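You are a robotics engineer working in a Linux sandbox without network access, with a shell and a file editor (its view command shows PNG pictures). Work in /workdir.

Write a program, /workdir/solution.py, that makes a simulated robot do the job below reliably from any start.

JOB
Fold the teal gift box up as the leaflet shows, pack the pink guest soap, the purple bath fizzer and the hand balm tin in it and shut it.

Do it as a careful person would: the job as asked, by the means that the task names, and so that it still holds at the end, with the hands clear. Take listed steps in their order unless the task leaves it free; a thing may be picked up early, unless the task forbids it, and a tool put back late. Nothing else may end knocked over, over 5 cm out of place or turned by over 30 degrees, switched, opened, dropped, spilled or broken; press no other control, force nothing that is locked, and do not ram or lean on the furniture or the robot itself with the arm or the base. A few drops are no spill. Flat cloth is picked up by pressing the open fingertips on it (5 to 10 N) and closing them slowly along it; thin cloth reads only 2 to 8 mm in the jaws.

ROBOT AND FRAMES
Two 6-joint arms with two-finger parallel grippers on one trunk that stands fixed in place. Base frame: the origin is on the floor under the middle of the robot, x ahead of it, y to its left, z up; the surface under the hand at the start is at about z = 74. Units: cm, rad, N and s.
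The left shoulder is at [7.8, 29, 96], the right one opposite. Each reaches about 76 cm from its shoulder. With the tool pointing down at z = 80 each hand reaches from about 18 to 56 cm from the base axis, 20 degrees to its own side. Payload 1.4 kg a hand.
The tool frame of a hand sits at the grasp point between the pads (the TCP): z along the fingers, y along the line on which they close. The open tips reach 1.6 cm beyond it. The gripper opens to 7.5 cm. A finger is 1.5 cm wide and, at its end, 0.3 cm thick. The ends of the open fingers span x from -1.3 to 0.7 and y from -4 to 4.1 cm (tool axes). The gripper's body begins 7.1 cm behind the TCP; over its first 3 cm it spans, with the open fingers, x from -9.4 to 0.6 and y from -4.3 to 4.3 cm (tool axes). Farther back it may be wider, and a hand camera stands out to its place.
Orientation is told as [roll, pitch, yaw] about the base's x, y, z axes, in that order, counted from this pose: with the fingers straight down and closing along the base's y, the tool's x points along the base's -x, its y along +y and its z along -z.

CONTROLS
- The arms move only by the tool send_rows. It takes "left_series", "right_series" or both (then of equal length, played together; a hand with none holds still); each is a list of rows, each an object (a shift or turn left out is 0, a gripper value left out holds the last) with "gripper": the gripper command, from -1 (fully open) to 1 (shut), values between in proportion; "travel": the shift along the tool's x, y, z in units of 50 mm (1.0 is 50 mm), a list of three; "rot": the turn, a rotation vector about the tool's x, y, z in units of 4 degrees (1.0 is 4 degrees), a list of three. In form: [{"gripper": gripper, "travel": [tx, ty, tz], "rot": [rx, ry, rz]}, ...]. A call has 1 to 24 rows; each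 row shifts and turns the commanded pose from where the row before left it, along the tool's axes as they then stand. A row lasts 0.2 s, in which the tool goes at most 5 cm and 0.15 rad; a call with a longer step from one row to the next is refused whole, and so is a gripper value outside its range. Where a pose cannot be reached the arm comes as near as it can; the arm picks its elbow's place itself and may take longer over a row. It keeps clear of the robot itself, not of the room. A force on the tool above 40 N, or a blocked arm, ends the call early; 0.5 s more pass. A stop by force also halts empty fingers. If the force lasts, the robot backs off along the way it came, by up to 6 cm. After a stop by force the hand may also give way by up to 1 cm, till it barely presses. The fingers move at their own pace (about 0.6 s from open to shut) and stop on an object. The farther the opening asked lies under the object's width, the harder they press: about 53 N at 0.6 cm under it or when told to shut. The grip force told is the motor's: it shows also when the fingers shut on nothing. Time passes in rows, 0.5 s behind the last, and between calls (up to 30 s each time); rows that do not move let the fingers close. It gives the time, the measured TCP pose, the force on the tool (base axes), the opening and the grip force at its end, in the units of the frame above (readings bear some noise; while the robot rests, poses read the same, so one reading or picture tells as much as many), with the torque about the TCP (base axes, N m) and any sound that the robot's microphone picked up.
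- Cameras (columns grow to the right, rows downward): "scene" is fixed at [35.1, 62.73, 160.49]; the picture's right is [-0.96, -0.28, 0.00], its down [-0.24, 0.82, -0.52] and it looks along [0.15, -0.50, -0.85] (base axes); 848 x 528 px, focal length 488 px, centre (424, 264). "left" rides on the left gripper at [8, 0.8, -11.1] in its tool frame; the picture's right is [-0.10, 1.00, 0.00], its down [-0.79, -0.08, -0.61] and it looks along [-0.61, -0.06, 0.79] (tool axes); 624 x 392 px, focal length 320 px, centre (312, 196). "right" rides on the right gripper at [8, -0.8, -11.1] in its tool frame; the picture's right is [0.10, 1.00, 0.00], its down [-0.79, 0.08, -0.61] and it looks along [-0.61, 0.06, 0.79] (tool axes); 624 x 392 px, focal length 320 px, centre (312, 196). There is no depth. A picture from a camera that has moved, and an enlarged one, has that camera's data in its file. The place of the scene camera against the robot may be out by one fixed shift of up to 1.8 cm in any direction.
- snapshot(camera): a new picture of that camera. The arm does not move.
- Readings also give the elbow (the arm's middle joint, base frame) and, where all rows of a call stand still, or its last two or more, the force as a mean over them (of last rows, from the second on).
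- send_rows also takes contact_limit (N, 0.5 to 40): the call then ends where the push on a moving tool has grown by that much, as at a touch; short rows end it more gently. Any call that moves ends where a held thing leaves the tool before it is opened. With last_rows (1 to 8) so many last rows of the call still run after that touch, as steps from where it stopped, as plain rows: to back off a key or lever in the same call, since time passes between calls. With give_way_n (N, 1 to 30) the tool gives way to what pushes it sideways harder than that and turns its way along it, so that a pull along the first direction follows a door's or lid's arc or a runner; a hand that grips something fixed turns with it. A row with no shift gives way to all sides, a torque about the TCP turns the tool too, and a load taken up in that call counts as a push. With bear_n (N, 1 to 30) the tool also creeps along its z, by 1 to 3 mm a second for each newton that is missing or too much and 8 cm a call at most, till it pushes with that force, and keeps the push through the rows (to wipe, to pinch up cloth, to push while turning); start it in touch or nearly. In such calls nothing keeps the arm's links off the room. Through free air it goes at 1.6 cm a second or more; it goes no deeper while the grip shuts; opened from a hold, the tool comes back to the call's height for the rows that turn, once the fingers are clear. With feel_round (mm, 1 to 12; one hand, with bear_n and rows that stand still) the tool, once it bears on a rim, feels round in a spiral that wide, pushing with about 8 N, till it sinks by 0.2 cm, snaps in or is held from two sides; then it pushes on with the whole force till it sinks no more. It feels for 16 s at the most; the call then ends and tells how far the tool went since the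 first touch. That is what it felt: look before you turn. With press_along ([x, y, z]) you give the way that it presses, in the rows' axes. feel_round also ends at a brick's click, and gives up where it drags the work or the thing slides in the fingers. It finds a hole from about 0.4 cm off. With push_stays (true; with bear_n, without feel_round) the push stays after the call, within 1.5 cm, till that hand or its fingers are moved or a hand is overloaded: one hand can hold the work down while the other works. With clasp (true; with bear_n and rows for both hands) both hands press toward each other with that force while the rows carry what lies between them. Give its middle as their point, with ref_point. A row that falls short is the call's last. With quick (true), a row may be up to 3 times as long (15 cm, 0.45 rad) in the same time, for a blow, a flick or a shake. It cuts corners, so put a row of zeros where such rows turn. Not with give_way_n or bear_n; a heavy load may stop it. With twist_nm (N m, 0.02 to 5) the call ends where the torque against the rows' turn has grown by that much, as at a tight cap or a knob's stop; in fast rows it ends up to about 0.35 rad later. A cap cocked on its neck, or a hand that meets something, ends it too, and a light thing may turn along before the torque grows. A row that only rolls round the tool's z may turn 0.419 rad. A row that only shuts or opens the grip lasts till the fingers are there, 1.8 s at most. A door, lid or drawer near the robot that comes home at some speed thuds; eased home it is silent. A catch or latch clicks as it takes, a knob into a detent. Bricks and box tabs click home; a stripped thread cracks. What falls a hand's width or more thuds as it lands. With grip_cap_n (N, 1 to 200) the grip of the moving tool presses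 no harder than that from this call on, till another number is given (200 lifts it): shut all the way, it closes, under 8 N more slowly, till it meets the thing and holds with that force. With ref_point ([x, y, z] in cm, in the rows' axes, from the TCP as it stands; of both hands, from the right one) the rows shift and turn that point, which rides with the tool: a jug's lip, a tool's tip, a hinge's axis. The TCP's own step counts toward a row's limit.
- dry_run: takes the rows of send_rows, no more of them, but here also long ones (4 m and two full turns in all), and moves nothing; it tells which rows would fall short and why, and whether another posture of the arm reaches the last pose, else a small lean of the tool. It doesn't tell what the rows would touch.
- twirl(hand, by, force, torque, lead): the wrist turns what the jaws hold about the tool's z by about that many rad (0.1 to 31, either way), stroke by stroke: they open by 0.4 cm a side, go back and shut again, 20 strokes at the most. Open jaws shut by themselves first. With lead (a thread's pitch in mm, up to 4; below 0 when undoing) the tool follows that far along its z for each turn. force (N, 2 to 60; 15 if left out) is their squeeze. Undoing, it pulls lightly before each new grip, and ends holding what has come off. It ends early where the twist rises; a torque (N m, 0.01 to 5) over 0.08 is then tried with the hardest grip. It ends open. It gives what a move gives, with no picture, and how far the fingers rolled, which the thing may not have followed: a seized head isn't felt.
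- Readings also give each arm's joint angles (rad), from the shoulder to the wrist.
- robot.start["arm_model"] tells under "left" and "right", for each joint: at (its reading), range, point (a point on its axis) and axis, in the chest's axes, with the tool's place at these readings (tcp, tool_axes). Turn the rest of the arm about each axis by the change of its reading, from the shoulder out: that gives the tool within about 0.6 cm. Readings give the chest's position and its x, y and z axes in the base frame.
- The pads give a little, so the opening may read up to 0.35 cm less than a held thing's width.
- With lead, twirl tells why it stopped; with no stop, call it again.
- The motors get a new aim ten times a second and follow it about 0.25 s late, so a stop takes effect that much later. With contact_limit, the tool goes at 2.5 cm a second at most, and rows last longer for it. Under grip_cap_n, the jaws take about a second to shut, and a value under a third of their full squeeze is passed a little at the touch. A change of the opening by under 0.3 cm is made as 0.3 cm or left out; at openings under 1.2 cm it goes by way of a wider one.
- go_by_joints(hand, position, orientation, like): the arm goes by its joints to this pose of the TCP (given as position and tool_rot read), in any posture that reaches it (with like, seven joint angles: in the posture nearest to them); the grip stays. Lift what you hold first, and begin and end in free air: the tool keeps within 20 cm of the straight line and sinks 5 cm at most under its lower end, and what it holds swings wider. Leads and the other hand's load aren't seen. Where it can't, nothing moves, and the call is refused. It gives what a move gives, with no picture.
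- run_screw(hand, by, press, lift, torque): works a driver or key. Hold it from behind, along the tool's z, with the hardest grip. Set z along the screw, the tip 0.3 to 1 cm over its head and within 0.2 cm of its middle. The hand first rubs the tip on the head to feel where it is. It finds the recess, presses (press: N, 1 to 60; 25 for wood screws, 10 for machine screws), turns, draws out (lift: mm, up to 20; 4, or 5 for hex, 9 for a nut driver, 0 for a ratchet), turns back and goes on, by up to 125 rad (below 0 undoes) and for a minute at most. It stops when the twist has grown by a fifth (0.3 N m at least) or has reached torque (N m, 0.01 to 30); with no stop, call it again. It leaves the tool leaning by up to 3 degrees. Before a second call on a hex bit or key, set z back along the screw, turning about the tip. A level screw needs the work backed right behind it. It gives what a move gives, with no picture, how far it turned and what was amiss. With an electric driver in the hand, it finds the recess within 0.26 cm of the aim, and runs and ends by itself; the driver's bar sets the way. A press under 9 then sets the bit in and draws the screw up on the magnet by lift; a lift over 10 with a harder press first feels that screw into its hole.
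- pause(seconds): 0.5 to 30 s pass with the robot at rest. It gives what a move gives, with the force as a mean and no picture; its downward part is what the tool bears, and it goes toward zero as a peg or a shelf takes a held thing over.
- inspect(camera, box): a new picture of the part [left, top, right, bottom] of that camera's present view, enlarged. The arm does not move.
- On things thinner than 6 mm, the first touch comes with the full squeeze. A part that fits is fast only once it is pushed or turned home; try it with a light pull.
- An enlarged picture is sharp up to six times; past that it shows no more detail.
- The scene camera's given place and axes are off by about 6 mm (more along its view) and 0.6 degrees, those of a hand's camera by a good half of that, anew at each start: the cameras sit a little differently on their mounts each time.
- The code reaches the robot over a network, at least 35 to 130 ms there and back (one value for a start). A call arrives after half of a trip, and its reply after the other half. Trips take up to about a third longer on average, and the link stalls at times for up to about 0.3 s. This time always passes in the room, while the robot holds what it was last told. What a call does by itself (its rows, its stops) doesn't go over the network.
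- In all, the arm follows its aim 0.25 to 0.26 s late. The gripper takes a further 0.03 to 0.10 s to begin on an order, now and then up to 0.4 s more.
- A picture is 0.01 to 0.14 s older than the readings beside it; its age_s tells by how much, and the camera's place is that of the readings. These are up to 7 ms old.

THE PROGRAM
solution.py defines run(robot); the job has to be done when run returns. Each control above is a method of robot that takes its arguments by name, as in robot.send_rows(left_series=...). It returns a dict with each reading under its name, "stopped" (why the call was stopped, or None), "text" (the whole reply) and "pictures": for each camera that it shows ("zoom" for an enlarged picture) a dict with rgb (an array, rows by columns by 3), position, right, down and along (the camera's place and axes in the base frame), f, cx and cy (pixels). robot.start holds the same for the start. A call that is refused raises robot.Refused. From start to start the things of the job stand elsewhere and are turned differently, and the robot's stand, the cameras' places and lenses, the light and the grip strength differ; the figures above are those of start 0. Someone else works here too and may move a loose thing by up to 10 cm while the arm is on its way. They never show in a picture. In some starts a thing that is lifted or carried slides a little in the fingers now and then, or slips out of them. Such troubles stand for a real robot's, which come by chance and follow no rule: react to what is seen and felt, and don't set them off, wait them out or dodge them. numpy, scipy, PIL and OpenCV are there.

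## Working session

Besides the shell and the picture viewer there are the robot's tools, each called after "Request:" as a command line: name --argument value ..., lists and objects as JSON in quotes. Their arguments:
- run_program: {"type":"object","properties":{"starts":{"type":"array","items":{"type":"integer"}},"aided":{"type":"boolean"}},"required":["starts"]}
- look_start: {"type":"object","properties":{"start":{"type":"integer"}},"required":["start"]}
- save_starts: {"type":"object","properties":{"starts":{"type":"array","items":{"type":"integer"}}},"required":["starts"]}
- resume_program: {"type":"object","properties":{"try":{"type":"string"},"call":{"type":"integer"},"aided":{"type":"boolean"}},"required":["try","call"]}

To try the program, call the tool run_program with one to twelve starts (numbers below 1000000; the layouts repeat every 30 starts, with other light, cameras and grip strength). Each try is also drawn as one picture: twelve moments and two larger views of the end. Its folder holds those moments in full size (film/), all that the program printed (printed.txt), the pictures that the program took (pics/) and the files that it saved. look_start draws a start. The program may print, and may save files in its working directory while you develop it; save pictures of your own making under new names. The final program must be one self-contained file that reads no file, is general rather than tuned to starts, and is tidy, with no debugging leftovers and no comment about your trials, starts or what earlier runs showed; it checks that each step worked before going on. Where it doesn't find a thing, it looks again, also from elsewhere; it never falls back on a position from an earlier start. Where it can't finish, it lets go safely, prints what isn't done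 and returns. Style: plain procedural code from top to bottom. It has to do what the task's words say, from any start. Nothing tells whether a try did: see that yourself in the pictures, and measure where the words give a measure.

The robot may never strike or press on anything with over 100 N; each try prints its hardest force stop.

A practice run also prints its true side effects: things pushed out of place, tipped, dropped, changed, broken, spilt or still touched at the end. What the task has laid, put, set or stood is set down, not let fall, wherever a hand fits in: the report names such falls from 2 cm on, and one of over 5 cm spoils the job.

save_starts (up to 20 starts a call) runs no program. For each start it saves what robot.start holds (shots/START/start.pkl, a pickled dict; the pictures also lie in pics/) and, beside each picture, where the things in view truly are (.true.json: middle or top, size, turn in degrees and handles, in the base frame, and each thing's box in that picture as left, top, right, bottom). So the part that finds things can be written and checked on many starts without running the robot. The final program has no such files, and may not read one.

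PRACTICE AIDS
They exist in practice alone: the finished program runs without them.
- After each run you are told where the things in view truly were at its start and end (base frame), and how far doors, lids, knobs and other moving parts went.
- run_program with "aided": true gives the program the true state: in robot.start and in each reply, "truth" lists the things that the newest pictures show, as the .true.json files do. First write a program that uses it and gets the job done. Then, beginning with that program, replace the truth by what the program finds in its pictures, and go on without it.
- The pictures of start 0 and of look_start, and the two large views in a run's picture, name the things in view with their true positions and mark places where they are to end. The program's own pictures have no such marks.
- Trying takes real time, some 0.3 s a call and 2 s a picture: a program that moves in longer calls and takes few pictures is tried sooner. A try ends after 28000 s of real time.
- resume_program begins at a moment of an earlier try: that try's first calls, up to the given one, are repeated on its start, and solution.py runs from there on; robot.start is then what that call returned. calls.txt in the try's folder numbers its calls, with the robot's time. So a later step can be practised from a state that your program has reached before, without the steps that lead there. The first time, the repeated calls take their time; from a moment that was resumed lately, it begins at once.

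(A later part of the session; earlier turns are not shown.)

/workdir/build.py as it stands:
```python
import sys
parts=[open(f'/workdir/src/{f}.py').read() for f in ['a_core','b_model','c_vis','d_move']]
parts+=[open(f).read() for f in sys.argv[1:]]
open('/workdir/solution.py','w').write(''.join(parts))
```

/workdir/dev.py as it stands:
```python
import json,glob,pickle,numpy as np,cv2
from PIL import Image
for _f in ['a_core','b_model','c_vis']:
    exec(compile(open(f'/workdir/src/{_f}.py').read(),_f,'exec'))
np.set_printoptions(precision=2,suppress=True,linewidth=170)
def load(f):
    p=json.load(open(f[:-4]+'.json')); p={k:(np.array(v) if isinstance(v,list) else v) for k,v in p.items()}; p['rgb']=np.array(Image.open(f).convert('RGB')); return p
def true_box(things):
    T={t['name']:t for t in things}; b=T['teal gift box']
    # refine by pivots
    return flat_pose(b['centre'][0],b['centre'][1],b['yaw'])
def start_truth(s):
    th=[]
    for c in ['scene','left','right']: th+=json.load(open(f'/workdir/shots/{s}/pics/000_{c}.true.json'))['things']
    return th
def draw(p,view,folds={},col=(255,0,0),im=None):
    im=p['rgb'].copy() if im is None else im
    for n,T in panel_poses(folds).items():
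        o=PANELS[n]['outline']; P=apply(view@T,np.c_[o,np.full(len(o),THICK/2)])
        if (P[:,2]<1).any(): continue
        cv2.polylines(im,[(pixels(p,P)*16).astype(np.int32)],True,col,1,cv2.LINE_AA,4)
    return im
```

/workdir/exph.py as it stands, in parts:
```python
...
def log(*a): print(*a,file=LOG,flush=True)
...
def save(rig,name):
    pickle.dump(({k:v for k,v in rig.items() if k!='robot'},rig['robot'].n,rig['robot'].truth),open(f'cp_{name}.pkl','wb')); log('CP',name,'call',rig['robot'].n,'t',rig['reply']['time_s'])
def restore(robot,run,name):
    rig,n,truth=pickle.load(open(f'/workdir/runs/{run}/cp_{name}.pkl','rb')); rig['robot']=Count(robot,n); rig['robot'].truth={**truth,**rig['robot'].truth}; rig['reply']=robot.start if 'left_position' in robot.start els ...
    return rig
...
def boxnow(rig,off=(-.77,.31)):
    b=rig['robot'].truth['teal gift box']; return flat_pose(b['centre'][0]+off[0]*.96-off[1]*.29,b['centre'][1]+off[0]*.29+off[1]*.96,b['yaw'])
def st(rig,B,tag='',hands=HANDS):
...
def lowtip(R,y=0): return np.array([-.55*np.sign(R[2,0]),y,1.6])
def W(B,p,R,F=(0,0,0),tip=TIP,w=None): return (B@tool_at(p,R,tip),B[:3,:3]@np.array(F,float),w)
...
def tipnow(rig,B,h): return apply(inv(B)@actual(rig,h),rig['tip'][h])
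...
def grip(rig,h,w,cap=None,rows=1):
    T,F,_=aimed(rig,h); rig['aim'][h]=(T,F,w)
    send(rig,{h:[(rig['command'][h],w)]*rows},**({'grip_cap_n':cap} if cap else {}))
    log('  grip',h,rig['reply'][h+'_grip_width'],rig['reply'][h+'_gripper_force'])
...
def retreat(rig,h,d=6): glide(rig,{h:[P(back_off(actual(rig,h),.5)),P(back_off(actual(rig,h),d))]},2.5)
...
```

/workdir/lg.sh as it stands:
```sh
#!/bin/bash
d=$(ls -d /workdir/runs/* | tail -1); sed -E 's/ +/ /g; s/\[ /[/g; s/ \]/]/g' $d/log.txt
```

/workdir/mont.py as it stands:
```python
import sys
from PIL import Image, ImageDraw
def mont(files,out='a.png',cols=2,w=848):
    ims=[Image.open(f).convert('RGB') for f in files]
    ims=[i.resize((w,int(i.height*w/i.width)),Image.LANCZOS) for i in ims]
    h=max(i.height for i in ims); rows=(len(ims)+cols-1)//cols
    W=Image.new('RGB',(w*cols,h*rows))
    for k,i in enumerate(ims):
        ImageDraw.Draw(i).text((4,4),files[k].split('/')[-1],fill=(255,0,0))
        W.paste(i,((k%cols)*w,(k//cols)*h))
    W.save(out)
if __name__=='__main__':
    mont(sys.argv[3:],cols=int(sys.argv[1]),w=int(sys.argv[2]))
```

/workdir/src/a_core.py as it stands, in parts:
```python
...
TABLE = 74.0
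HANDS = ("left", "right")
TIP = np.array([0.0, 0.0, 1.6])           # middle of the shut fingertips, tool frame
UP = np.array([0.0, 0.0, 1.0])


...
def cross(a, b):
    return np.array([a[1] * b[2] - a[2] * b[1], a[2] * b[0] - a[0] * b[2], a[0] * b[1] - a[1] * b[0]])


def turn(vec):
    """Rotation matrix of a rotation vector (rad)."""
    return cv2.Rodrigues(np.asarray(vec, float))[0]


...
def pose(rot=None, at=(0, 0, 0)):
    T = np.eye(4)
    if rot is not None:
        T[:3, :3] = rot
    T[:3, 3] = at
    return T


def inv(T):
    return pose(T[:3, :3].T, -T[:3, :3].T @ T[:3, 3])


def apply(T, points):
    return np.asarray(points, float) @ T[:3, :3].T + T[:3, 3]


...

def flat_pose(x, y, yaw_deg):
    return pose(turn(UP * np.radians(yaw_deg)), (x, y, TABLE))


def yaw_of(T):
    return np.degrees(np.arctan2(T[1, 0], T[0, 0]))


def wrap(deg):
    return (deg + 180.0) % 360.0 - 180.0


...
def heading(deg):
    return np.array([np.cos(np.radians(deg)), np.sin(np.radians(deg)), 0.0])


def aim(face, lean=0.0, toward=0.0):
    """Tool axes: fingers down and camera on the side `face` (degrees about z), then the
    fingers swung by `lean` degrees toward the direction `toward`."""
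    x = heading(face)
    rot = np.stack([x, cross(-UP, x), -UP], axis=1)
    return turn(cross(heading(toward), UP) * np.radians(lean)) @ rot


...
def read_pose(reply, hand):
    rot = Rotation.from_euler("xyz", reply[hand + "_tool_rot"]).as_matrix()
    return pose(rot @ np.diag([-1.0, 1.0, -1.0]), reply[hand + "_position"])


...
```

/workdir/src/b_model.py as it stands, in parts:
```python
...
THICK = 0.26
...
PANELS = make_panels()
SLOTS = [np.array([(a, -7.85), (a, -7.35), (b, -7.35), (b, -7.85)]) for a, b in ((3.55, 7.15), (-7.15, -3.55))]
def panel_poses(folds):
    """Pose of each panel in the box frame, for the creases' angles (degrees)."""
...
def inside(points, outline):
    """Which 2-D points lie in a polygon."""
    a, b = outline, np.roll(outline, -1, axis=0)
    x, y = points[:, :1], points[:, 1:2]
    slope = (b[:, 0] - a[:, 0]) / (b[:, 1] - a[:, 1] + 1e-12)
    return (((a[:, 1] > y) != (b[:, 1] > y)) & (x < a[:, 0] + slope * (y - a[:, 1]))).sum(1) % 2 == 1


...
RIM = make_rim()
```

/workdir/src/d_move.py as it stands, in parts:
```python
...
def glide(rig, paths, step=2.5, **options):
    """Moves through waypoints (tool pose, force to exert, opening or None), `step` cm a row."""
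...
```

View /workdir/a.png

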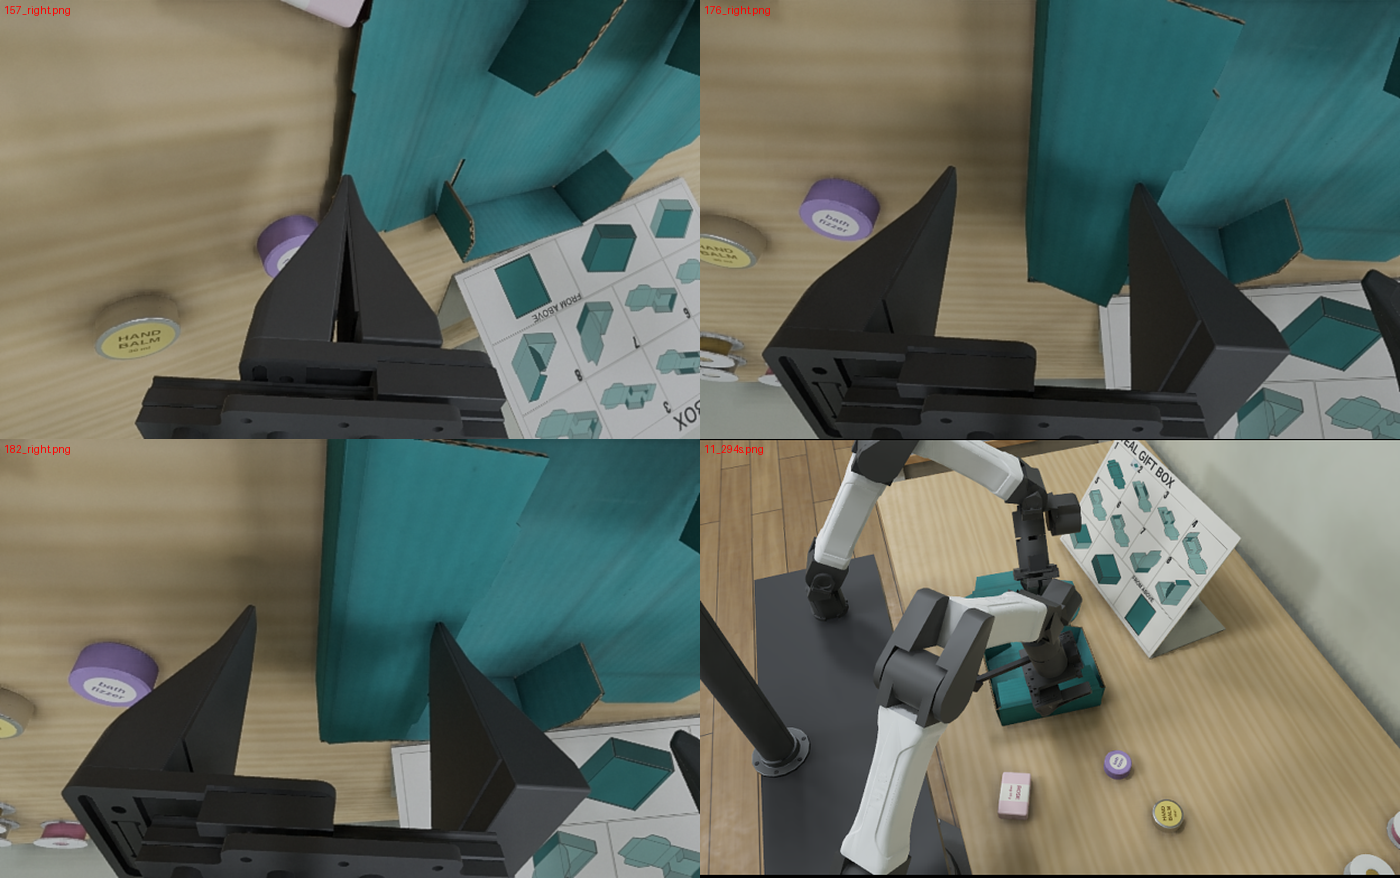

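```bash
cd /workdir && cat > exp.py <<'EOF'

def run(robot):
    rig=restore(robot,'036_start18','over'); B=boxnow(rig); h='right'
    R=aim(180,14,0); s=np.sign(R[1,1]); tip=rig['tip'][h]
    retreat(rig,'left',12); st(rig,B,'alone',[h])
    c=np.array([-2,-7.9,5.43]); o=UP; w=heading(90); r=4.3
    for f in (9,12,15,18,18,18,20,20,20,20):
        p=tipnow(rig,B,h)-c; a=np.degrees(np.arctan2(p@w,p@o))
        if a>128: break
        t=np.radians(a+6); n=w*np.cos(t)-o*np.sin(t)
        glide(rig,{h:[W(B,c+r*(o*np.cos(t)+w*np.sin(t)),R,n*f,tip)]},.8); st(rig,B,f'force{f} from{a:.0f}',[h])
    rig['robot'].snapshot(camera='right')
    save(rig,'down')
    p=tipnow(rig,B,h)
    for wd,z,f in ((6,p[2]-.3,10),(4.5,1.8,8),(3,1.4,5),(2,1.2,3),(1.2,1.2,0)):
        v=min(p[1],-8.4+wd) if wd>3.5 else -8.3+wd
        rig['tip'][h]=lowtip(R,(wd/2+.1)*s)
        glide(rig,{h:[W(B,(-2,v,z),R,(0,0,-f),rig['tip'][h],wd)]*2},.6); st(rig,B,f'close{wd} {rig["reply"]["right_grip_width"]} {rig["reply"]["right_gripper_force"]}',[h])
    grip(rig,h,0,30); st(rig,B,'shut',[h])
    rig['robot'].snapshot(camera='right')
    grip(rig,h,4); st(rig,B,'open',[h]); retreat(rig,h,8); st(rig,B,'gone',[h])
    rig['robot'].snapshot(camera='right')
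EOF
python3 build.py exph.py exp.py
```

```text
(no output)
```

Request:
resume_program --try "036_start18" --call 138 --aided true

```text
start 18: the program ran to its end; ended at 310 s after 22 calls; force stops 0; side effects: none; picture: runs/037_start18/film.png
truly, at the start (base frame, cm): teal gift box middle [41.6, 11.6, 74.1], turned 17.0 degrees; pink guest soap middle [29.4, -14.4, 75.2], turned -113.0 degrees; teal gift box inside top [41.5, 11.8, 74.3], turned 17.0 degrees; purple bath fizzer middle [48.6, -14.2, 75.1], turned 37.0 degrees; hand balm tin middle [52.4, -26.2, 75.0], turned 71.0 degrees; teal gift box left side middle [29.8, 8.0, 74.1], turned to 0.0 degrees (shut 90.0, open 0.0); teal gift box left front ear middle [32.9, -2.3, 74.1], turned to -0.0 degrees (shut 90.0, open 0.0); teal gift box left back ear middle [26.7, 18.3, 74.1], turned to 0.0 degrees (shut 90.0, open 0.0); teal gift box front wall middle [44.7, 1.2, 74.1], turned to -0.0 degrees (shut 90.0, open 0.0); teal gift box back wall middle [38.4, 22.0, 74.1], turned to -0.0 degrees (shut 90.0, open 0.0); teal gift box wall top middle [45.6, -1.6, 74.1], turned to -0.0 degrees (shut 90.0, open 0.0); teal gift box left lid wing middle [24.5, 28.9, 74.1], turned to 0.0 degrees (shut 90.0, open 0.0); teal gift box inner wall middle [46.4, -4.4, 74.1], turned to -0.0 degrees (shut 90.0, open 0.0); teal gift box lid middle [35.4, 31.8, 74.1], turned to 0.0 degrees (shut 90.0, open 0.0); teal gift box right side middle [53.3, 15.2, 74.1], turned to 0.0 degrees (shut 90.0, open 0.0); teal gift box right front ear middle [56.5, 4.9, 74.1], turned to -0.0 degrees (shut 90.0, open 0.0)
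truly, at the end (base frame, cm): teal gift box middle [40.2, 7.6, 74.2], turned -8.0 degrees; pink guest soap middle [29.4, -14.4, 75.2], turned -113.0 degrees; teal gift box inside top [40.2, 7.8, 74.3], turned -8.0 degrees; purple bath fizzer middle [48.4, -14.7, 75.1], turned 45.0 degrees; hand balm tin middle [52.4, -26.2, 75.0], turned 71.0 degrees; teal gift box inner wall middle [38.9, -1.6, 80.5], turned to 63.3 degrees (shut 90.0, open 0.0); teal gift box wall top middle [38.7, -3.7, 78.7], turned to 28.9 degrees (shut 90.0, open 0.0); teal gift box right back ear middle [48.4, 15.4, 77.0], turned to 70.7 degrees (shut 90.0, open 0.0); teal gift box front wall middle [38.9, -2.0, 76.3], turned to 52.9 degrees (shut 90.0, open 0.0); teal gift box left front ear middle [32.4, 0.6, 76.9], turned to 86.0 degrees (shut 90.0, open 0.0); teal gift box back wall middle [41.6, 18.4, 74.2], turned to -0.0 degrees (shut 90.0, open 0.0); teal gift box right front ear middle [46.0, -1.3, 77.0], turned to 84.0 degrees (shut 90.0, open 0.0); teal gift box left back ear middle [34.4, 17.3, 76.9], turned to 69.9 degrees (shut 90.0, open 0.0); teal gift box left side middle [30.5, 8.9, 76.8], turned to 88.2 degrees (shut 90.0, open 0.0); teal gift box right side middle [50.0, 6.3, 76.8], turned to 85.4 degrees (shut 90.0, open 0.0); teal gift box lid middle [43.0, 28.6, 74.1], turned to 0.0 degrees (shut 90.0, open 0.0)
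truly, parts that move: teal gift box left side turns from 90 (shut) to 0 (open) degrees: 0 at the start, 0 to 88.2 on the way, 88.2 at the end; teal gift box left front ear turns from 90 (shut) to 0 (open) degrees: -0 at the start, -0 to 113.3 on the way, 86 at the end; teal gift box left back ear turns from 90 (shut) to 0 (open) degrees: 0 at the start, 0 to 70.6 on the way, 69.9 at the end; teal gift box front wall turns from 90 (shut) to 0 (open) degrees: -0 at the start, -0 to 94.8 on the way, 52.9 at the end; teal gift box back wall turns from 90 (shut) to 0 (open) degrees: -0 at the start, -2 to -0 on the way, -0 at the end; teal gift box wall top turns from 90 (shut) to 0 (open) degrees: -0 at the start, -0 to 57.3 on the way, 28.9 at the end; teal gift box left lid wing turns from 90 (shut) to 0 (open) degrees: 0 at the start, 0 to 1.3 on the way, 1.3 at the end; teal gift box inner wall turns from 90 (shut) to 0 (open) degrees: -0 at the start, -0 to 121.6 on the way, 63.3 at the end
```

```bash
cd /workdir && ./lg.sh; d=$(ls -d runs/* | tail -1); python3 mont.py 3 520 $d/pics/*right.png
```

```text
288 alone R[-2.27 -3.56 7.39] F[0.6 1.3 -6.2] box[0. 0.] -0 t0 top=48.5
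289 force9 from66 R[-2.24 -3.3 6.82] F[0.3 1.7 -7.8] box[0. 0.] -0 t0 side-=79.5 fe-=112.0 front=93.7 top=55.1 inner=15.7 side+=79.3 fe+=112.2
290 force12 from73 R[-2.11 -3.3 6.22] F[0.5 1.5 -11.4] box[0. 0.] -0 t0 side-=80.4 fe-=112.5 top=50.9 inner=28.1 side+=80.3 fe+=112.8
292 force15 from80 R[-2.06 -3.28 5.86] F[0.6 0.5 -15.2] box[0. 0.] -0 t0 side-=80.9 fe-=111.7 front=93.4 top=42.5 inner=43.9 side+=80.9 fe+=112.0
292 force18 from85 R[-2.21 -3.36 5.66] F[0.8 -0.3 -18.8] box[0. 0.] -0 t0 side-=81.4 fe-=111.3 front=93.1 top=40.9 inner=48.4 side+=81.4 fe+=111.7
293 force18 from87 R[-2.21 -3.38 5.57] F[0.8 -1. -19.2] box[0. 0.] -0 t0 side-=81.8 top=40.3 inner=50.3 side+=81.8
294 force18 from88 R[-2.22 -3.4 5.48] F[0.8 -1.5 -19.1] box[0. 0.] -0 t0 side-=82.1 inner=51.2 side+=82.1
295 force20 from89 R[-2.34 -3.49 5.33] F[0.8 -2. -21.] box[0. 0.] -0 t0 side-=82.5 front=92.7 inner=52.5 side+=82.5
296 force20 from91 R[-2.36 -3.5 5.23] F[0.9 -2.6 -21.2] box[0. 0.] -0 t0 side-=82.9 fe-=111.0 inner=53.7 side+=82.9 fe+=111.3
296 force20 from93 R[-2.35 -3.49 5.12] F[0.9 -3. -21.1] box[0. 0.] -0 t0 side-=83.3 front=92.3 inner=55.1 side+=83.4
297 force20 from94 R[-2.36 -3.49 5.09] F[0.9 -3.5 -21.1] box[0. 0.] -0 t0 side-=83.8 fe-=110.5 top=40.0 inner=56.8 side+=83.8 fe+=110.9
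CP down call 150 t 297.2
299 close6 5.97 0.1 R[-2.26 -3.84 5.14] F[0.8 0.5 -11.9] box[0. -0.4] -0 t0 side-=84.7 front=91.8 top=42.0 side+=84.7
302 close4.5 4.45 1.5 R[-2.32 -4.06 4.91] F[2.7 3.5 -19.8] box[0. -0.4] -0 t0 side-=85.8 fe-=109.4 front=91.3 top=42.7 inner=59.5 side+=85.9 fe+=109.7 be+=71.1
303 close3 4.02 13.4 R[-2.34 -4.95 4.81] F[2.8 3.2 -17.6] box[0. -0.4] -0 t0 side-=86.1 fe-=107.6 top=35.2 inner=70.6 side+=86.2 fe+=107.9
304 close2 3.74 14.0 R[-2.15 -5.79 4.79] F[3. 3.2 -16.4] box[0. -0.4] -0 t0 side-=86.4 fe-=106.8 front=91.0 top=33.1 inner=74.2 side+=86.5 fe+=107.1
305 close1.2 3.31 14.8 R[-2.14 -6.45 4.81] F[2.9 2.5 -13.6] box[0. -0.4] -0 t0 side-=86.8 fe-=106.1 top=32.2 inner=77.0 side+=86.9 fe+=106.4
 grip right 0.82 36.2
307 shut R[-1.95 -6.99 3.07] F[1.3 1.5 -7.2] box[0.2 0.3] -0 t1 side-=87.8 fe-=90.0 be-=70.2 front=90.5 back=-1.1 top=57.3 inner=121.6 side+=87.8 fe+=90.0
 grip right 4.06 0.9
308 open R[-1.83 -6.74 2.11] F[0.3 0.1 -2.9] box[0.2 -0.8] -0 t0 fe-=89.3 front=86.5 back=-0.0 top=42.2 inner=97.8 fe+=89.3
310 gone R[-3.98 -7.24 9.25] F[-0.1 -0.4 2.] box[-1.5 -0.3] -3 t0 side-=88.2 fe-=86.0 be-=69.9 front=52.9 top=28.9 inner=63.3 side+=85.4 fe+=84.0 be+=70.7
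```

View /workdir/a.png

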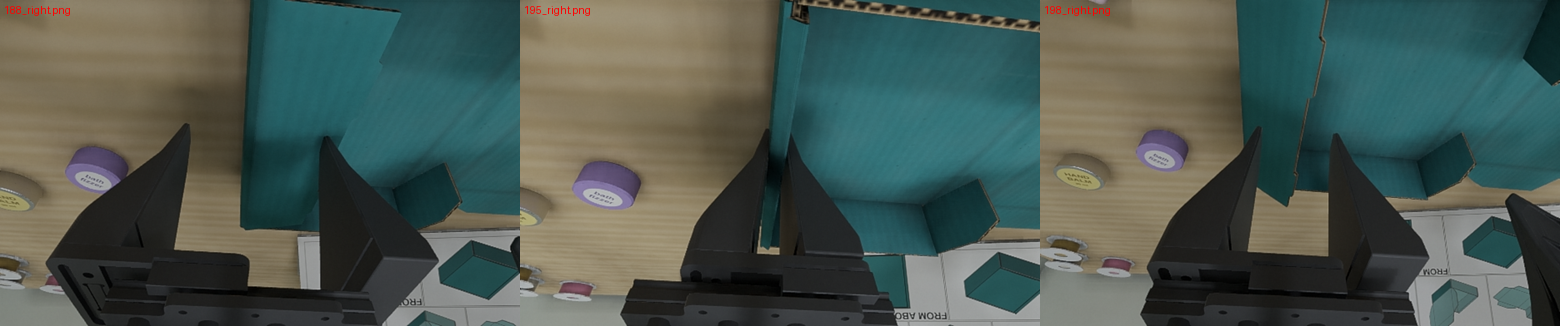

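```bash
cd /workdir && cat kin3.py tips.py; cat runs/022_start18/calls.txt | head -30; python3 - <<'EOF'
from dev import *
for s in range(20):
    T={t['name']:t for t in start_truth(s)}; b=T['teal gift box']
    print(s,b['centre'][:2],b['yaw'],[(n[:6],T[n]['centre'][:2]) for n in ('pink guest soap','purple bath fizzer','hand balm tin') if n in T])
EOF
```

```text
from dev import *
from scipy.optimize import least_squares
data,st=pickle.load(open('runs/022_start18/data.pkl','rb'))
ARM={h:make_arm(st,h) for h in HANDS}
obs=[o for o in pickle.load(open('obs.pkl','rb')) if o[10]<.1 and o[8]>70]
# add the older free-air data
d2,st2=pickle.load(open('runs/004_start18/data.pkl','rb'))
B0=flat_pose(41.6,11.6,16.8)@pose(None,(-.77,.31,0))
K=np.array([80.,80,80,10,10,10])
import os
if not os.path.exists('obs2.pkl'):
  o2=[]
  for h,T,r,p in d2:
    C=camera_pose(p); H=read_pose(r,h); q=read_joints(r,h)
    try: v,n,m,res=fit_flat(p,inv(C)@B0,(0.3,0.2),(60,40,24,12,6,3,3))
    except Exception: continue
    if n>60 and n>.5*m: o2.append((h,'old',0,q,H,inv(H)@C,inv(v),K*(solve_joints(ARM[h],T,q)[0]-q),n,m,res,B0,None))
  pickle.dump(o2,open('obs2.pkl','wb'))
obs=[o for k,o in enumerate(obs) if not(o[0]=='left' and o[1]=='F' and abs(o[7][1])<.3)]+pickle.load(open('obs2.pkl','rb'))
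def grav(arm,q):
    F,pts,ax=forward(arm,q)
    com=[(pts[1]+pts[2])/2,(pts[2]+pts[3])/2,pts[3],(pts[4]+pts[5])/2,apply(F,[-3.4,0,-10])]
    mass=[1.3,1.0,.4,.4,.8]; tau=np.zeros(6)
    for j in range(1,6):
        for k in range(j-1,5): tau[j]+=np.cross(com[k]-pts[j],[0,0,-9.8*mass[k]/100])@ax[j]
    return tau
G=[grav(ARM[o[0]],o[3]) for o in obs]
def resid(x,model):
    Bx=B0@pose(turn([0,0,x[2]]),[x[0],x[1],0]); out=[]
    for (h,tag,F,q,H,M,CB,tau,n,m,res,B,A),g in zip(obs,G):
        y=x[3:33] if h=='left' else x[33:63]; arm=ARM[h]
        dq=y[:6].copy()
        if model>=1: dq-=y[12:18]*tau
        if model>=2: dq+=y[12:18]*g
        if model==3: dq+=y[18:24]*np.tanh((g-tau)/.1)
        if model==4: dq+=y[18:24]*np.sin(q)+y[24:30]*np.cos(q)
        Hp=forward(arm,q+dq)[0]@inv(forward(arm,q)[0])@H
        Ho=Bx@CB@inv(M)@inv(pose(turn(y[9:12]),y[6:9]))
        out.append(np.r_[apply(Ho,TIP)-apply(Hp,TIP),np.degrees(turn_vec(Ho[:3,:3]@Hp[:3,:3].T))*.3])
    return np.r_[np.ravel(out),x[:2]*.1,x[2],np.tile(np.r_[[1]*6,[.5]*3,[30]*3,[1]*6,[3]*12],2)*x[3:]]
for model in (0,1,2,3,4):
    x=np.zeros(63)
    for it in range(4):
        f=resid(x,model)
        if it<2: J=np.array([(resid(x+1e-4*e,model)-f)/1e-4 for e in np.eye(63)]).T
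        x-=np.linalg.lstsq(J,f,rcond=None)[0]
    r=resid(x,model)[:-63].reshape(-1,6)
    print('model',model,'rms',r.std(0),'max',np.abs(r).max(0),'box',x[:3])
    for y in (x[3:33],x[33:]): print('    dq',np.degrees(y[:6]),'mount',y[6:9],np.degrees(y[9:12]),'flex',np.degrees(y[12:18]),'x',np.degrees(y[18:]) if model>2 else '')
    if model==2:
        for o,rr in zip(obs,r):
            if np.abs(rr).max()>.3: print('      ',o[0][0],o[1],o[2],o[3][2].round(2),rr)
from dev import *
# fingertip apexes in the start pictures
out=[]
ims=[]
for s in range(20):
    st=pickle.load(open(f'shots/{s}/start.pkl','rb'))
    for h in HANDS:
        p=st['pictures'][h]; H=read_pose(st,h); M=inv(H)@camera_pose(p)
        if s<2: print(h,M[:3,3],M[:3,:3].T.ravel(),p['f'])
        for y in (-3.9,3.9):
            uv=pixels(p,apply(inv(M),np.array([[0.3,y,1.6]])))[0]; u,v=uv.astype(int)
            if s<8:
                c=cv2.resize(p['rgb'][v-20:v+30,u-25:u+25],None,fx=4,fy=4,interpolation=cv2.INTER_CUBIC); cv2.circle(c,(int((uv[0]-u+25.5)*4),int((uv[1]-v+20.5)*4)),2,(255,0,0),-1); ims.append(c)
    print(s,round(st['pictures']['left']['f']),round(st['pictures']['right']['f']),st['left_grip_width'],st['left_position'],st['right_position'],st['chest position'])
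Image.fromarray(np.vstack([np.hstack(ims[i:i+8]) for i in (0,8,16,24)])).save('b.png')
1 2.9 s send_rows
2 3.9 s send_rows
3 5.2 s send_rows
4 6.0 s send_rows
5 6.1 s snapshot
6 7.2 s send_rows
7 7.3 s snapshot
8 8.3 s send_rows
9 9.0 s send_rows
10 9.1 s snapshot
11 10.3 s send_rows
12 10.3 s snapshot
13 11.1 s send_rows
14 11.2 s snapshot
15 11.9 s send_rows
16 12.0 s snapshot
17 13.0 s send_rows
18 13.0 s snapshot
19 13.8 s send_rows
20 13.9 s snapshot
21 14.8 s send_rows
22 14.9 s snapshot
23 15.9 s send_rows
24 15.9 s snapshot
25 17.5 s send_rows
26 17.6 s snapshot
27 18.9 s send_rows
28 21.9 s send_rows
29 22.7 s send_rows
30 22.8 s snapshot
0 [43.5, 18.0] -11.0 [('pink g', [41.5, -5.8]), ('purple', [43.3, -21.9]), ('hand b', [57.3, -14.0])]
1 [54.2, 24.8] 31.0 [('pink g', [62.9, -3.1]), ('purple', [51.6, -2.7]), ('hand b', [66.6, -12.1])]
2 [38.1, 13.1] -27.0 [('pink g', [52.1, -16.4]), ('purple', [35.2, -14.7]), ('hand b', [55.1, -6.9])]
3 [48.8, 18.4] 22.0 [('pink g', [57.4, -26.8]), ('purple', [56.6, -13.9]), ('hand b', [66.9, -18.8])]
4 [44.8, 10.0] 21.0 [('pink g', [28.5, -8.1]), ('purple', [62.3, -15.3]), ('hand b', [44.8, -24.2])]
5 [40.3, 14.0] -25.0 [('pink g', [27.7, -12.7]), ('purple', [46.4, -19.9]), ('hand b', [51.9, -7.7])]
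6 [41.8, 10.7] 22.0 [('pink g', [35.2, -20.5]), ('purple', [34.1, -35.7]), ('hand b', [60.3, -18.3])]
7 [38.5, 31.3] -35.0 [('pink g', [36.0, -3.5]), ('purple', [45.2, 2.2]), ('hand b', [54.6, -18.2])]
8 [53.0, 31.0] 126.0 [('pink g', [57.4, -9.9]), ('purple', [33.7, -15.8]), ('hand b', [51.2, -17.9])]
9 [48.1, 11.8] 18.0 [('pink g', [27.8, -25.7]), ('purple', [37.7, -14.0]), ('hand b', [62.2, -19.1])]
10 [40.6, 21.3] 10.0 [('pink g', [43.9, -3.6]), ('purple', [33.0, -14.0]), ('hand b', [49.2, -19.0])]
11 [52.6, 13.5] 10.0 [('pink g', [30.8, -21.1]), ('purple', [42.1, -9.0]), ('hand b', [39.8, -30.5])]
12 [46.6, 1.7] 16.0 [('pink g', [33.2, -24.7]), ('purple', [53.7, -24.5]), ('hand b', [66.7, -18.0])]
13 [42.8, 32.4] 39.0 [('pink g', [40.3, -8.1]), ('purple', [63.1, -13.6]), ('hand b', [28.6, 9.5])]
14 [50.8, 25.0] -18.0 [('pink g', [44.7, -12.1]), ('purple', [58.6, -16.3]), ('hand b', [40.3, -24.5])]
15 [49.4, 32.4] 151.0 [('pink g', [51.5, -7.3]), ('purple', [55.6, -17.1]), ('hand b', [67.4, 4.8])]
16 [44.9, 20.9] 16.0 [('pink g', [25.9, -15.4]), ('purple', [47.8, -22.4]), ('hand b', [46.6, -5.8])]
17 [45.2, 3.5] 33.0 [('pink g', [30.5, -16.9]), ('purple', [30.9, -26.8]), ('hand b', [64.7, -18.5])]
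18 [41.6, 11.6] 17.0 [('pink g', [29.4, -14.4]), ('purple', [48.6, -14.2]), ('hand b', [52.4, -26.2])]
19 [44.6, 3.5] 31.0 [('pink g', [63.0, -29.8]), ('purple', [37.5, -24.0]), ('hand b', [50.2, -27.7])]
```

```bash
cd /workdir && cp src/c_vis.py src/c_vis_old.txt && cat > src/c_vis.py <<'EOF'


# ---------------------------------------------------------------- pictures

GRID = 0.5                                # cm a pixel in views from above
GRID_X, GRID_Y = np.arange(0, 100, GRID), np.arange(-70, 85, GRID)


def camera_pose(picture):
    u, _, vt = np.linalg.svd(np.stack([picture["right"], picture["down"], picture["along"]], axis=1))
    return pose(u @ vt, picture["position"])


def pixels(picture, points):
    """Pixel places of points given in the camera's frame."""
    depth = np.maximum(points[..., 2:], 0.5)
    return points[..., :2] / depth * picture["f"] + (picture["cx"] - 0.5, picture["cy"] - 0.5)


def in_view(picture, points, margin=3):
    height, width = picture["rgb"].shape[:2]
    places = pixels(picture, points)
    return (points[..., 2] > 3) & (places > margin).all(-1) & (places < (width - 1 - margin, height - 1 - margin)).all(-1)


def sample(image, places):
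    flat = places.reshape(-1, places.shape[-2], 2).astype(np.float32)
    values = cv2.remap(image, flat[..., 0], flat[..., 1], cv2.INTER_LINEAR, borderMode=cv2.BORDER_REPLICATE)
    return values.reshape(places.shape[:-1] + image.shape[2:])


def tealness(picture):
    rgb = cv2.GaussianBlur(picture["rgb"].astype(np.float32), (0, 0), 0.8) + 6
    return np.log(rgb[..., 1] / rgb[..., 0])


def from_above(picture, camera, image, height=0.0):
    """An image of the picture's size, laid on a level plane: rows along x, columns along y; and what of it is in view."""
    x, y = np.meshgrid(GRID_X, GRID_Y, indexing="ij")
    points = apply(inv(camera), np.stack([x, y, np.full(x.shape, TABLE + height)], axis=-1))
    return sample(image, pixels(picture, points)), in_view(picture, points)


def find_blank(picture, camera):
    """Where the flat blank covers the most teal, and the share of it that is seen teal."""
    teal, seen = from_above(picture, camera, tealness(picture), THICK)
    votes = cv2.copyMakeBorder((np.where(teal > TEAL, 1.0, -0.3) * seen).astype(np.float32), 72, 72, 72, 72, cv2.BORDER_CONSTANT)
    best = (-np.inf, None)
    for yaw in range(0, 360, 3):
        shape = np.zeros((145, 145), np.float32)
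        for panel in PANELS.values():
            corners = panel["outline"] @ flat_pose(0, 0, yaw)[:2, :2].T / GRID + 72
            cv2.fillPoly(shape, [np.round(corners[:, ::-1] * 16).astype(np.int32)], 1.0, shift=4)
        score = cv2.matchTemplate(votes, shape, cv2.TM_CCORR) / shape.sum()
        row, column = np.unravel_index(score.argmax(), score.shape)
        if score[row, column] > best[0]:
            best = (score[row, column], flat_pose(GRID_X[row], GRID_Y[column], yaw))
    return best[1], best[0]


def covered(poses, eye, points, short_of=None):
    """Which rays from the eye through the points meet a panel (at least `short_of` cm before the point)."""
    hit = np.zeros(len(points), bool)
    for name, T in poses.items():
        back = inv(T)
        e, p = apply(back, eye), apply(back, points)
        t = (THICK / 2 - e[2]) / (p[:, 2] - e[2] + 1e-9)
        ok = (t > 0) & ~hit
        if short_of is not None:
            ok &= (1 - t) * np.linalg.norm(p - e, axis=1) > short_of
        at = (e + t[ok, None] * (p[ok] - e))[:, :2]
        within = inside(at, PANELS[name]["outline"])
        if name == "floor":
            within &= ~(inside(at, SLOTS[0]) | inside(at, SLOTS[1]))
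        hit[ok] |= within
    return hit


def fit_flat(picture, view, reaches=(24, 12, 6, 3, 3)):
    """Fits the view (box frame to camera frame) to the flat blank's outline. Also gives the fit's
    information matrix, and how many points of the outline agree with it."""
    teal = tealness(picture)
    poses = panel_poses({})
    rim, out = RIM["at"][~RIM["crease"]], RIM["out"][~RIM["crease"]]
    for reach in reaches:
        eye = inv(view)[:3, 3]
        at = rim + np.where(((eye - rim) * out).sum(1) > 0, -1, 1)[:, None] * UP * THICK / 2
        points = apply(view, at)
        places = pixels(picture, points)
        along = pixels(picture, apply(view, at + 0.1 * np.cross(UP, out))) - places
        normals = along[:, ::-1] * (1, -1) / (np.linalg.norm(along, axis=1)[:, None] + 1e-9)
        normals *= np.sign(((pixels(picture, apply(view, at + 0.1 * out)) - places) * normals).sum(1))[:, None]
        use = in_view(picture, points) & ~covered(poses, eye, rim + 0.4 * out)
        if use.sum() < 20:
            return view, np.zeros((6, 6)), 0
        points, places, normals = points[use], places[use], normals[use]
        steps = np.arange(-reach - 3, reach + 3.1, 0.5)
        profile = sample(teal, places[:, None] + normals[:, None] * steps[:, None])
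        drop = (profile[:, 4:-8] - profile[:, 8:-4]) * ((profile[:, :-12] > TEAL) & (profile[:, 12:] < TEAL - 0.1))
        drop *= 1 - 0.3 * np.abs(steps[6:-6]) / reach
        found = drop.max(1) > 0.15
        points, normals, off = points[found], normals[found], steps[6:-6][drop.argmax(1)][found]
        slope = np.c_[normals, -(normals * points[:, :2]).sum(1) / points[:, 2]] * (picture["f"] / points[:, 2:])
        J = np.c_[slope, np.cross(points, slope)]
        x = np.zeros(6)
        for scale in (reach, reach / 2, reach / 4, max(reach / 6, 0.7)):
            weight = 1 / (1 + ((J @ x - off) / scale) ** 2) ** 2
            information = J.T @ (J * weight[:, None]) + np.diag([0.5] * 3 + [200] * 3)
            x = np.linalg.solve(information, J.T @ (weight * off))
        view = nudge(x) @ view
    return view, information, int((np.abs(J @ x - off) < 1.2).sum())


def find_apexes(pictures, mount):
    """Pixel places of the two open fingertips: the tops of what stays dark in all of a hand's pictures."""
    green = np.median([cv2.GaussianBlur(p["rgb"][..., 1].astype(np.float32), (0, 0), 0.6) for p in pictures], axis=0)
    places = []
    for u, v in np.round(pixels(pictures[0], apply(inv(mount), APEXES))).astype(int):
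        patch = cv2.resize(green[v - 30:v + 40, u - 35:u + 35], None, fx=4, fy=4, interpolation=cv2.INTER_LINEAR)
        dark = patch < (np.percentile(patch[-40:], 8) + np.median(patch[:60])) / 2
        count, labels, stats, _ = cv2.connectedComponentsWithStats(dark.astype(np.uint8))
        if count < 2:
            return None
        rows, columns = np.nonzero(labels == 1 + stats[1:, cv2.CC_STAT_AREA].argmax())
        top = rows < rows.min() + 8
        places.append((u - 35 + (columns[top].mean() - 1.5) / 4, v - 30 + (rows.min() - 2) / 4))
    return np.array(places)
EOF
python3 - <<'EOF'
import re
s=open('/workdir/src/a_core.py').read()
s=s.replace('UP = np.array([0.0, 0.0, 1.0])\n','APEXES = np.array([[0.55, -3.9, 1.6], [0.55, 3.9, 1.6]])    # the open fingertips\' corners on the camera\'s side\nUP = np.array([0.0, 0.0, 1.0])\nTEAL = 0.3                                # log(green / red) above which a pixel is card\n')
s=s.replace('def flat_pose(','def nudge(x):\n    """Pose of a shift and a rotation vector."""\n    return pose(turn(x[3:]), x[:3])\n\n\ndef flat_pose(')
open('/workdir/src/a_core.py','w').write(s)
EOF
cat > t.py <<'EOF'
from dev import *
import time
for s in range(20):
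    st=pickle.load(open(f'shots/{s}/start.pkl','rb')); T=true_box(start_truth(s)); p=st['pictures']['scene']; C=camera_pose(p)
    t=time.time(); B,sc=find_blank(p,C); t=time.time()-t
    v,I,n=fit_flat(p,inv(C)@B,(8,4,3)); B2=C@v
    teal,seen=from_above(p,C,tealness(p))
    ap=[find_apexes([st['pictures'][h]],inv(read_pose(st,h))@camera_pose(st['pictures'][h])) for h in HANDS]
    print(s,round(sc,2),(B[:2,3]-T[:2,3]),round(wrap(yaw_of(B)-yaw_of(T)),1),n,B2[:3,3]-T[:3,3],round(wrap(yaw_of(B2)-yaw_of(T)),1),np.percentile(teal[seen&(teal>.3)],[10,50]),np.median(teal[60:120,80:200]).round(2),round(t,2),np.array(ap).round(0).ravel())
EOF
python3 t.py
```

```text
0 0.91 [-1.5 -0.5] -1.0 299 [-1.31 -0.52 -0.57] -0.7 [0.55 0.63] -0.01 0.23 [212. 157. 390. 141. 256. 138. 430. 136.]
1 0.92 [-0.2  1.2] 2.0 286 [-0.18  0.97 -0.83] 0.6 [0.55 0.61] -0.02 0.18 [237. 157. 413. 143. 225. 151. 392. 165.]
2 0.96 [-1.1 -1.1] -0.0 301 [-1.2  -0.91  0.28] -0.2 [0.55 0.62] 0.0 0.17 [226. 166. 410. 150. 220. 146. 394. 161.]
3 0.96 [-0.8 -0.4] -1.0 277 [-0.74  0.47  0.67] -0.2 [0.52 0.59] -0.04 0.17 [216. 160. 389. 146. 231. 146. 399. 160.]
4 0.9 [-1.3  1.5] 0.0 260 [-1.19  1.32 -0.27] -0.1 [0.56 0.64] 0.41 0.18 [233. 159. 400. 145. 221. 149. 391. 163.]
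5 0.95 [ 0.7 -2. ] -2.0 288 [ 0.93 -2.27 -0.11] -0.4 [0.55 0.63] 0.54 0.17 [227. 161. 400. 146. 220. 149. 389. 164.]
6 0.94 [ 0.2 -0.7] 2.0 279 [ 0.04 -0.76 -0.36] 1.1 [0.53 0.62] 0.48 0.17 [223. 164. 397. 150. 225. 146. 393. 160.]
7 0.78 [ 2.5 -0.3] -1.0 250 [ 3.08  0.46 -0.72] -0.8 [0.46 0.53] -0.19 0.19 [221. 160. 395. 145. 235. 162. 399. 176.]
8 0.94 [-0.5  0.5] 0.0 307 [-0.52  0.12 -0.34] 0.3 [0.52 0.59] -0.06 0.18 [225. 166. 389. 152. 225. 141. 405. 157.]
9 0.79 [ 0.4 -0.8] 0.0 262 [ 0.71 -1.53 -1.31] -0.1 [0.49 0.56] -0.05 0.18 [228. 170. 398. 155. 233. 152. 403. 167.]
10 0.94 [ 1.4 -0.3] -1.0 281 [ 1.55 -0.21  0.03] 0.2 [0.53 0.61] -0.06 0.17 [211. 160. 394. 144. 214. 139. 386. 154.]
11 0.96 [0.9 0. ] 2.0 277 [0.47 0.57 0.45] 0.8 [0.57 0.66] -0.08 0.18 [224. 156. 395. 142. 221. 152. 400. 168.]
12 0.89 [ 0.4 -1.2] -1.0 272 [ 0.5  -1.15 -0.08] -0.4 [0.54 0.61] 0.58 0.18 [228. 159. 408. 144. 231. 161. 397. 174.]
13 0.07 [0.2 1.1] 0.0 79 [ 0.46  1.49 -0.42] 0.4 [0.3  0.32] -0.45 0.18 [227. 169. 400. 156. 254. 120. 401. 162.]
14 0.95 [ 0.2 -2. ] 0.0 289 [ 0.13 -1.8   0.31] 0.4 [0.51 0.58] -0.12 0.18 [226. 165. 405. 150. 255. 118. 403. 162.]
15 0.95 [-0.4  0.1] -1.0 276 [-0.76  0.44  1.07] 0.4 [0.58 0.66] -0.0 0.22 [227. 164. 403. 148. 253. 120. 402. 158.]
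16 0.91 [0.1 0.6] -1.0 281 [ 0.14  0.45 -0.48] -0.9 [0.51 0.58] -0.07 0.18 [232. 165. 402. 150. 212. 120. 394. 160.]
17 0.91 [-0.7 -1. ] 0.0 274 [-0.07 -1.67 -0.6 ] 0.0 [0.53 0.6 ] 0.56 0.18 [227. 169. 393. 155. 226. 150. 396. 165.]
18 0.76 [-0.6  1.9] 1.0 269 [-0.54  2.17 -0.32] 0.4 [0.52 0.65] 0.03 0.18 [233. 158. 410. 144. 202. 118. 392. 163.]
19 0.91 [-0.1  1. ] -1.0 275 [ 0.26  0.82 -0.44] -0.1 [0.54 0.61] 0.57 0.19 [229. 160. 399. 146. 226. 152. 400. 166.]
```

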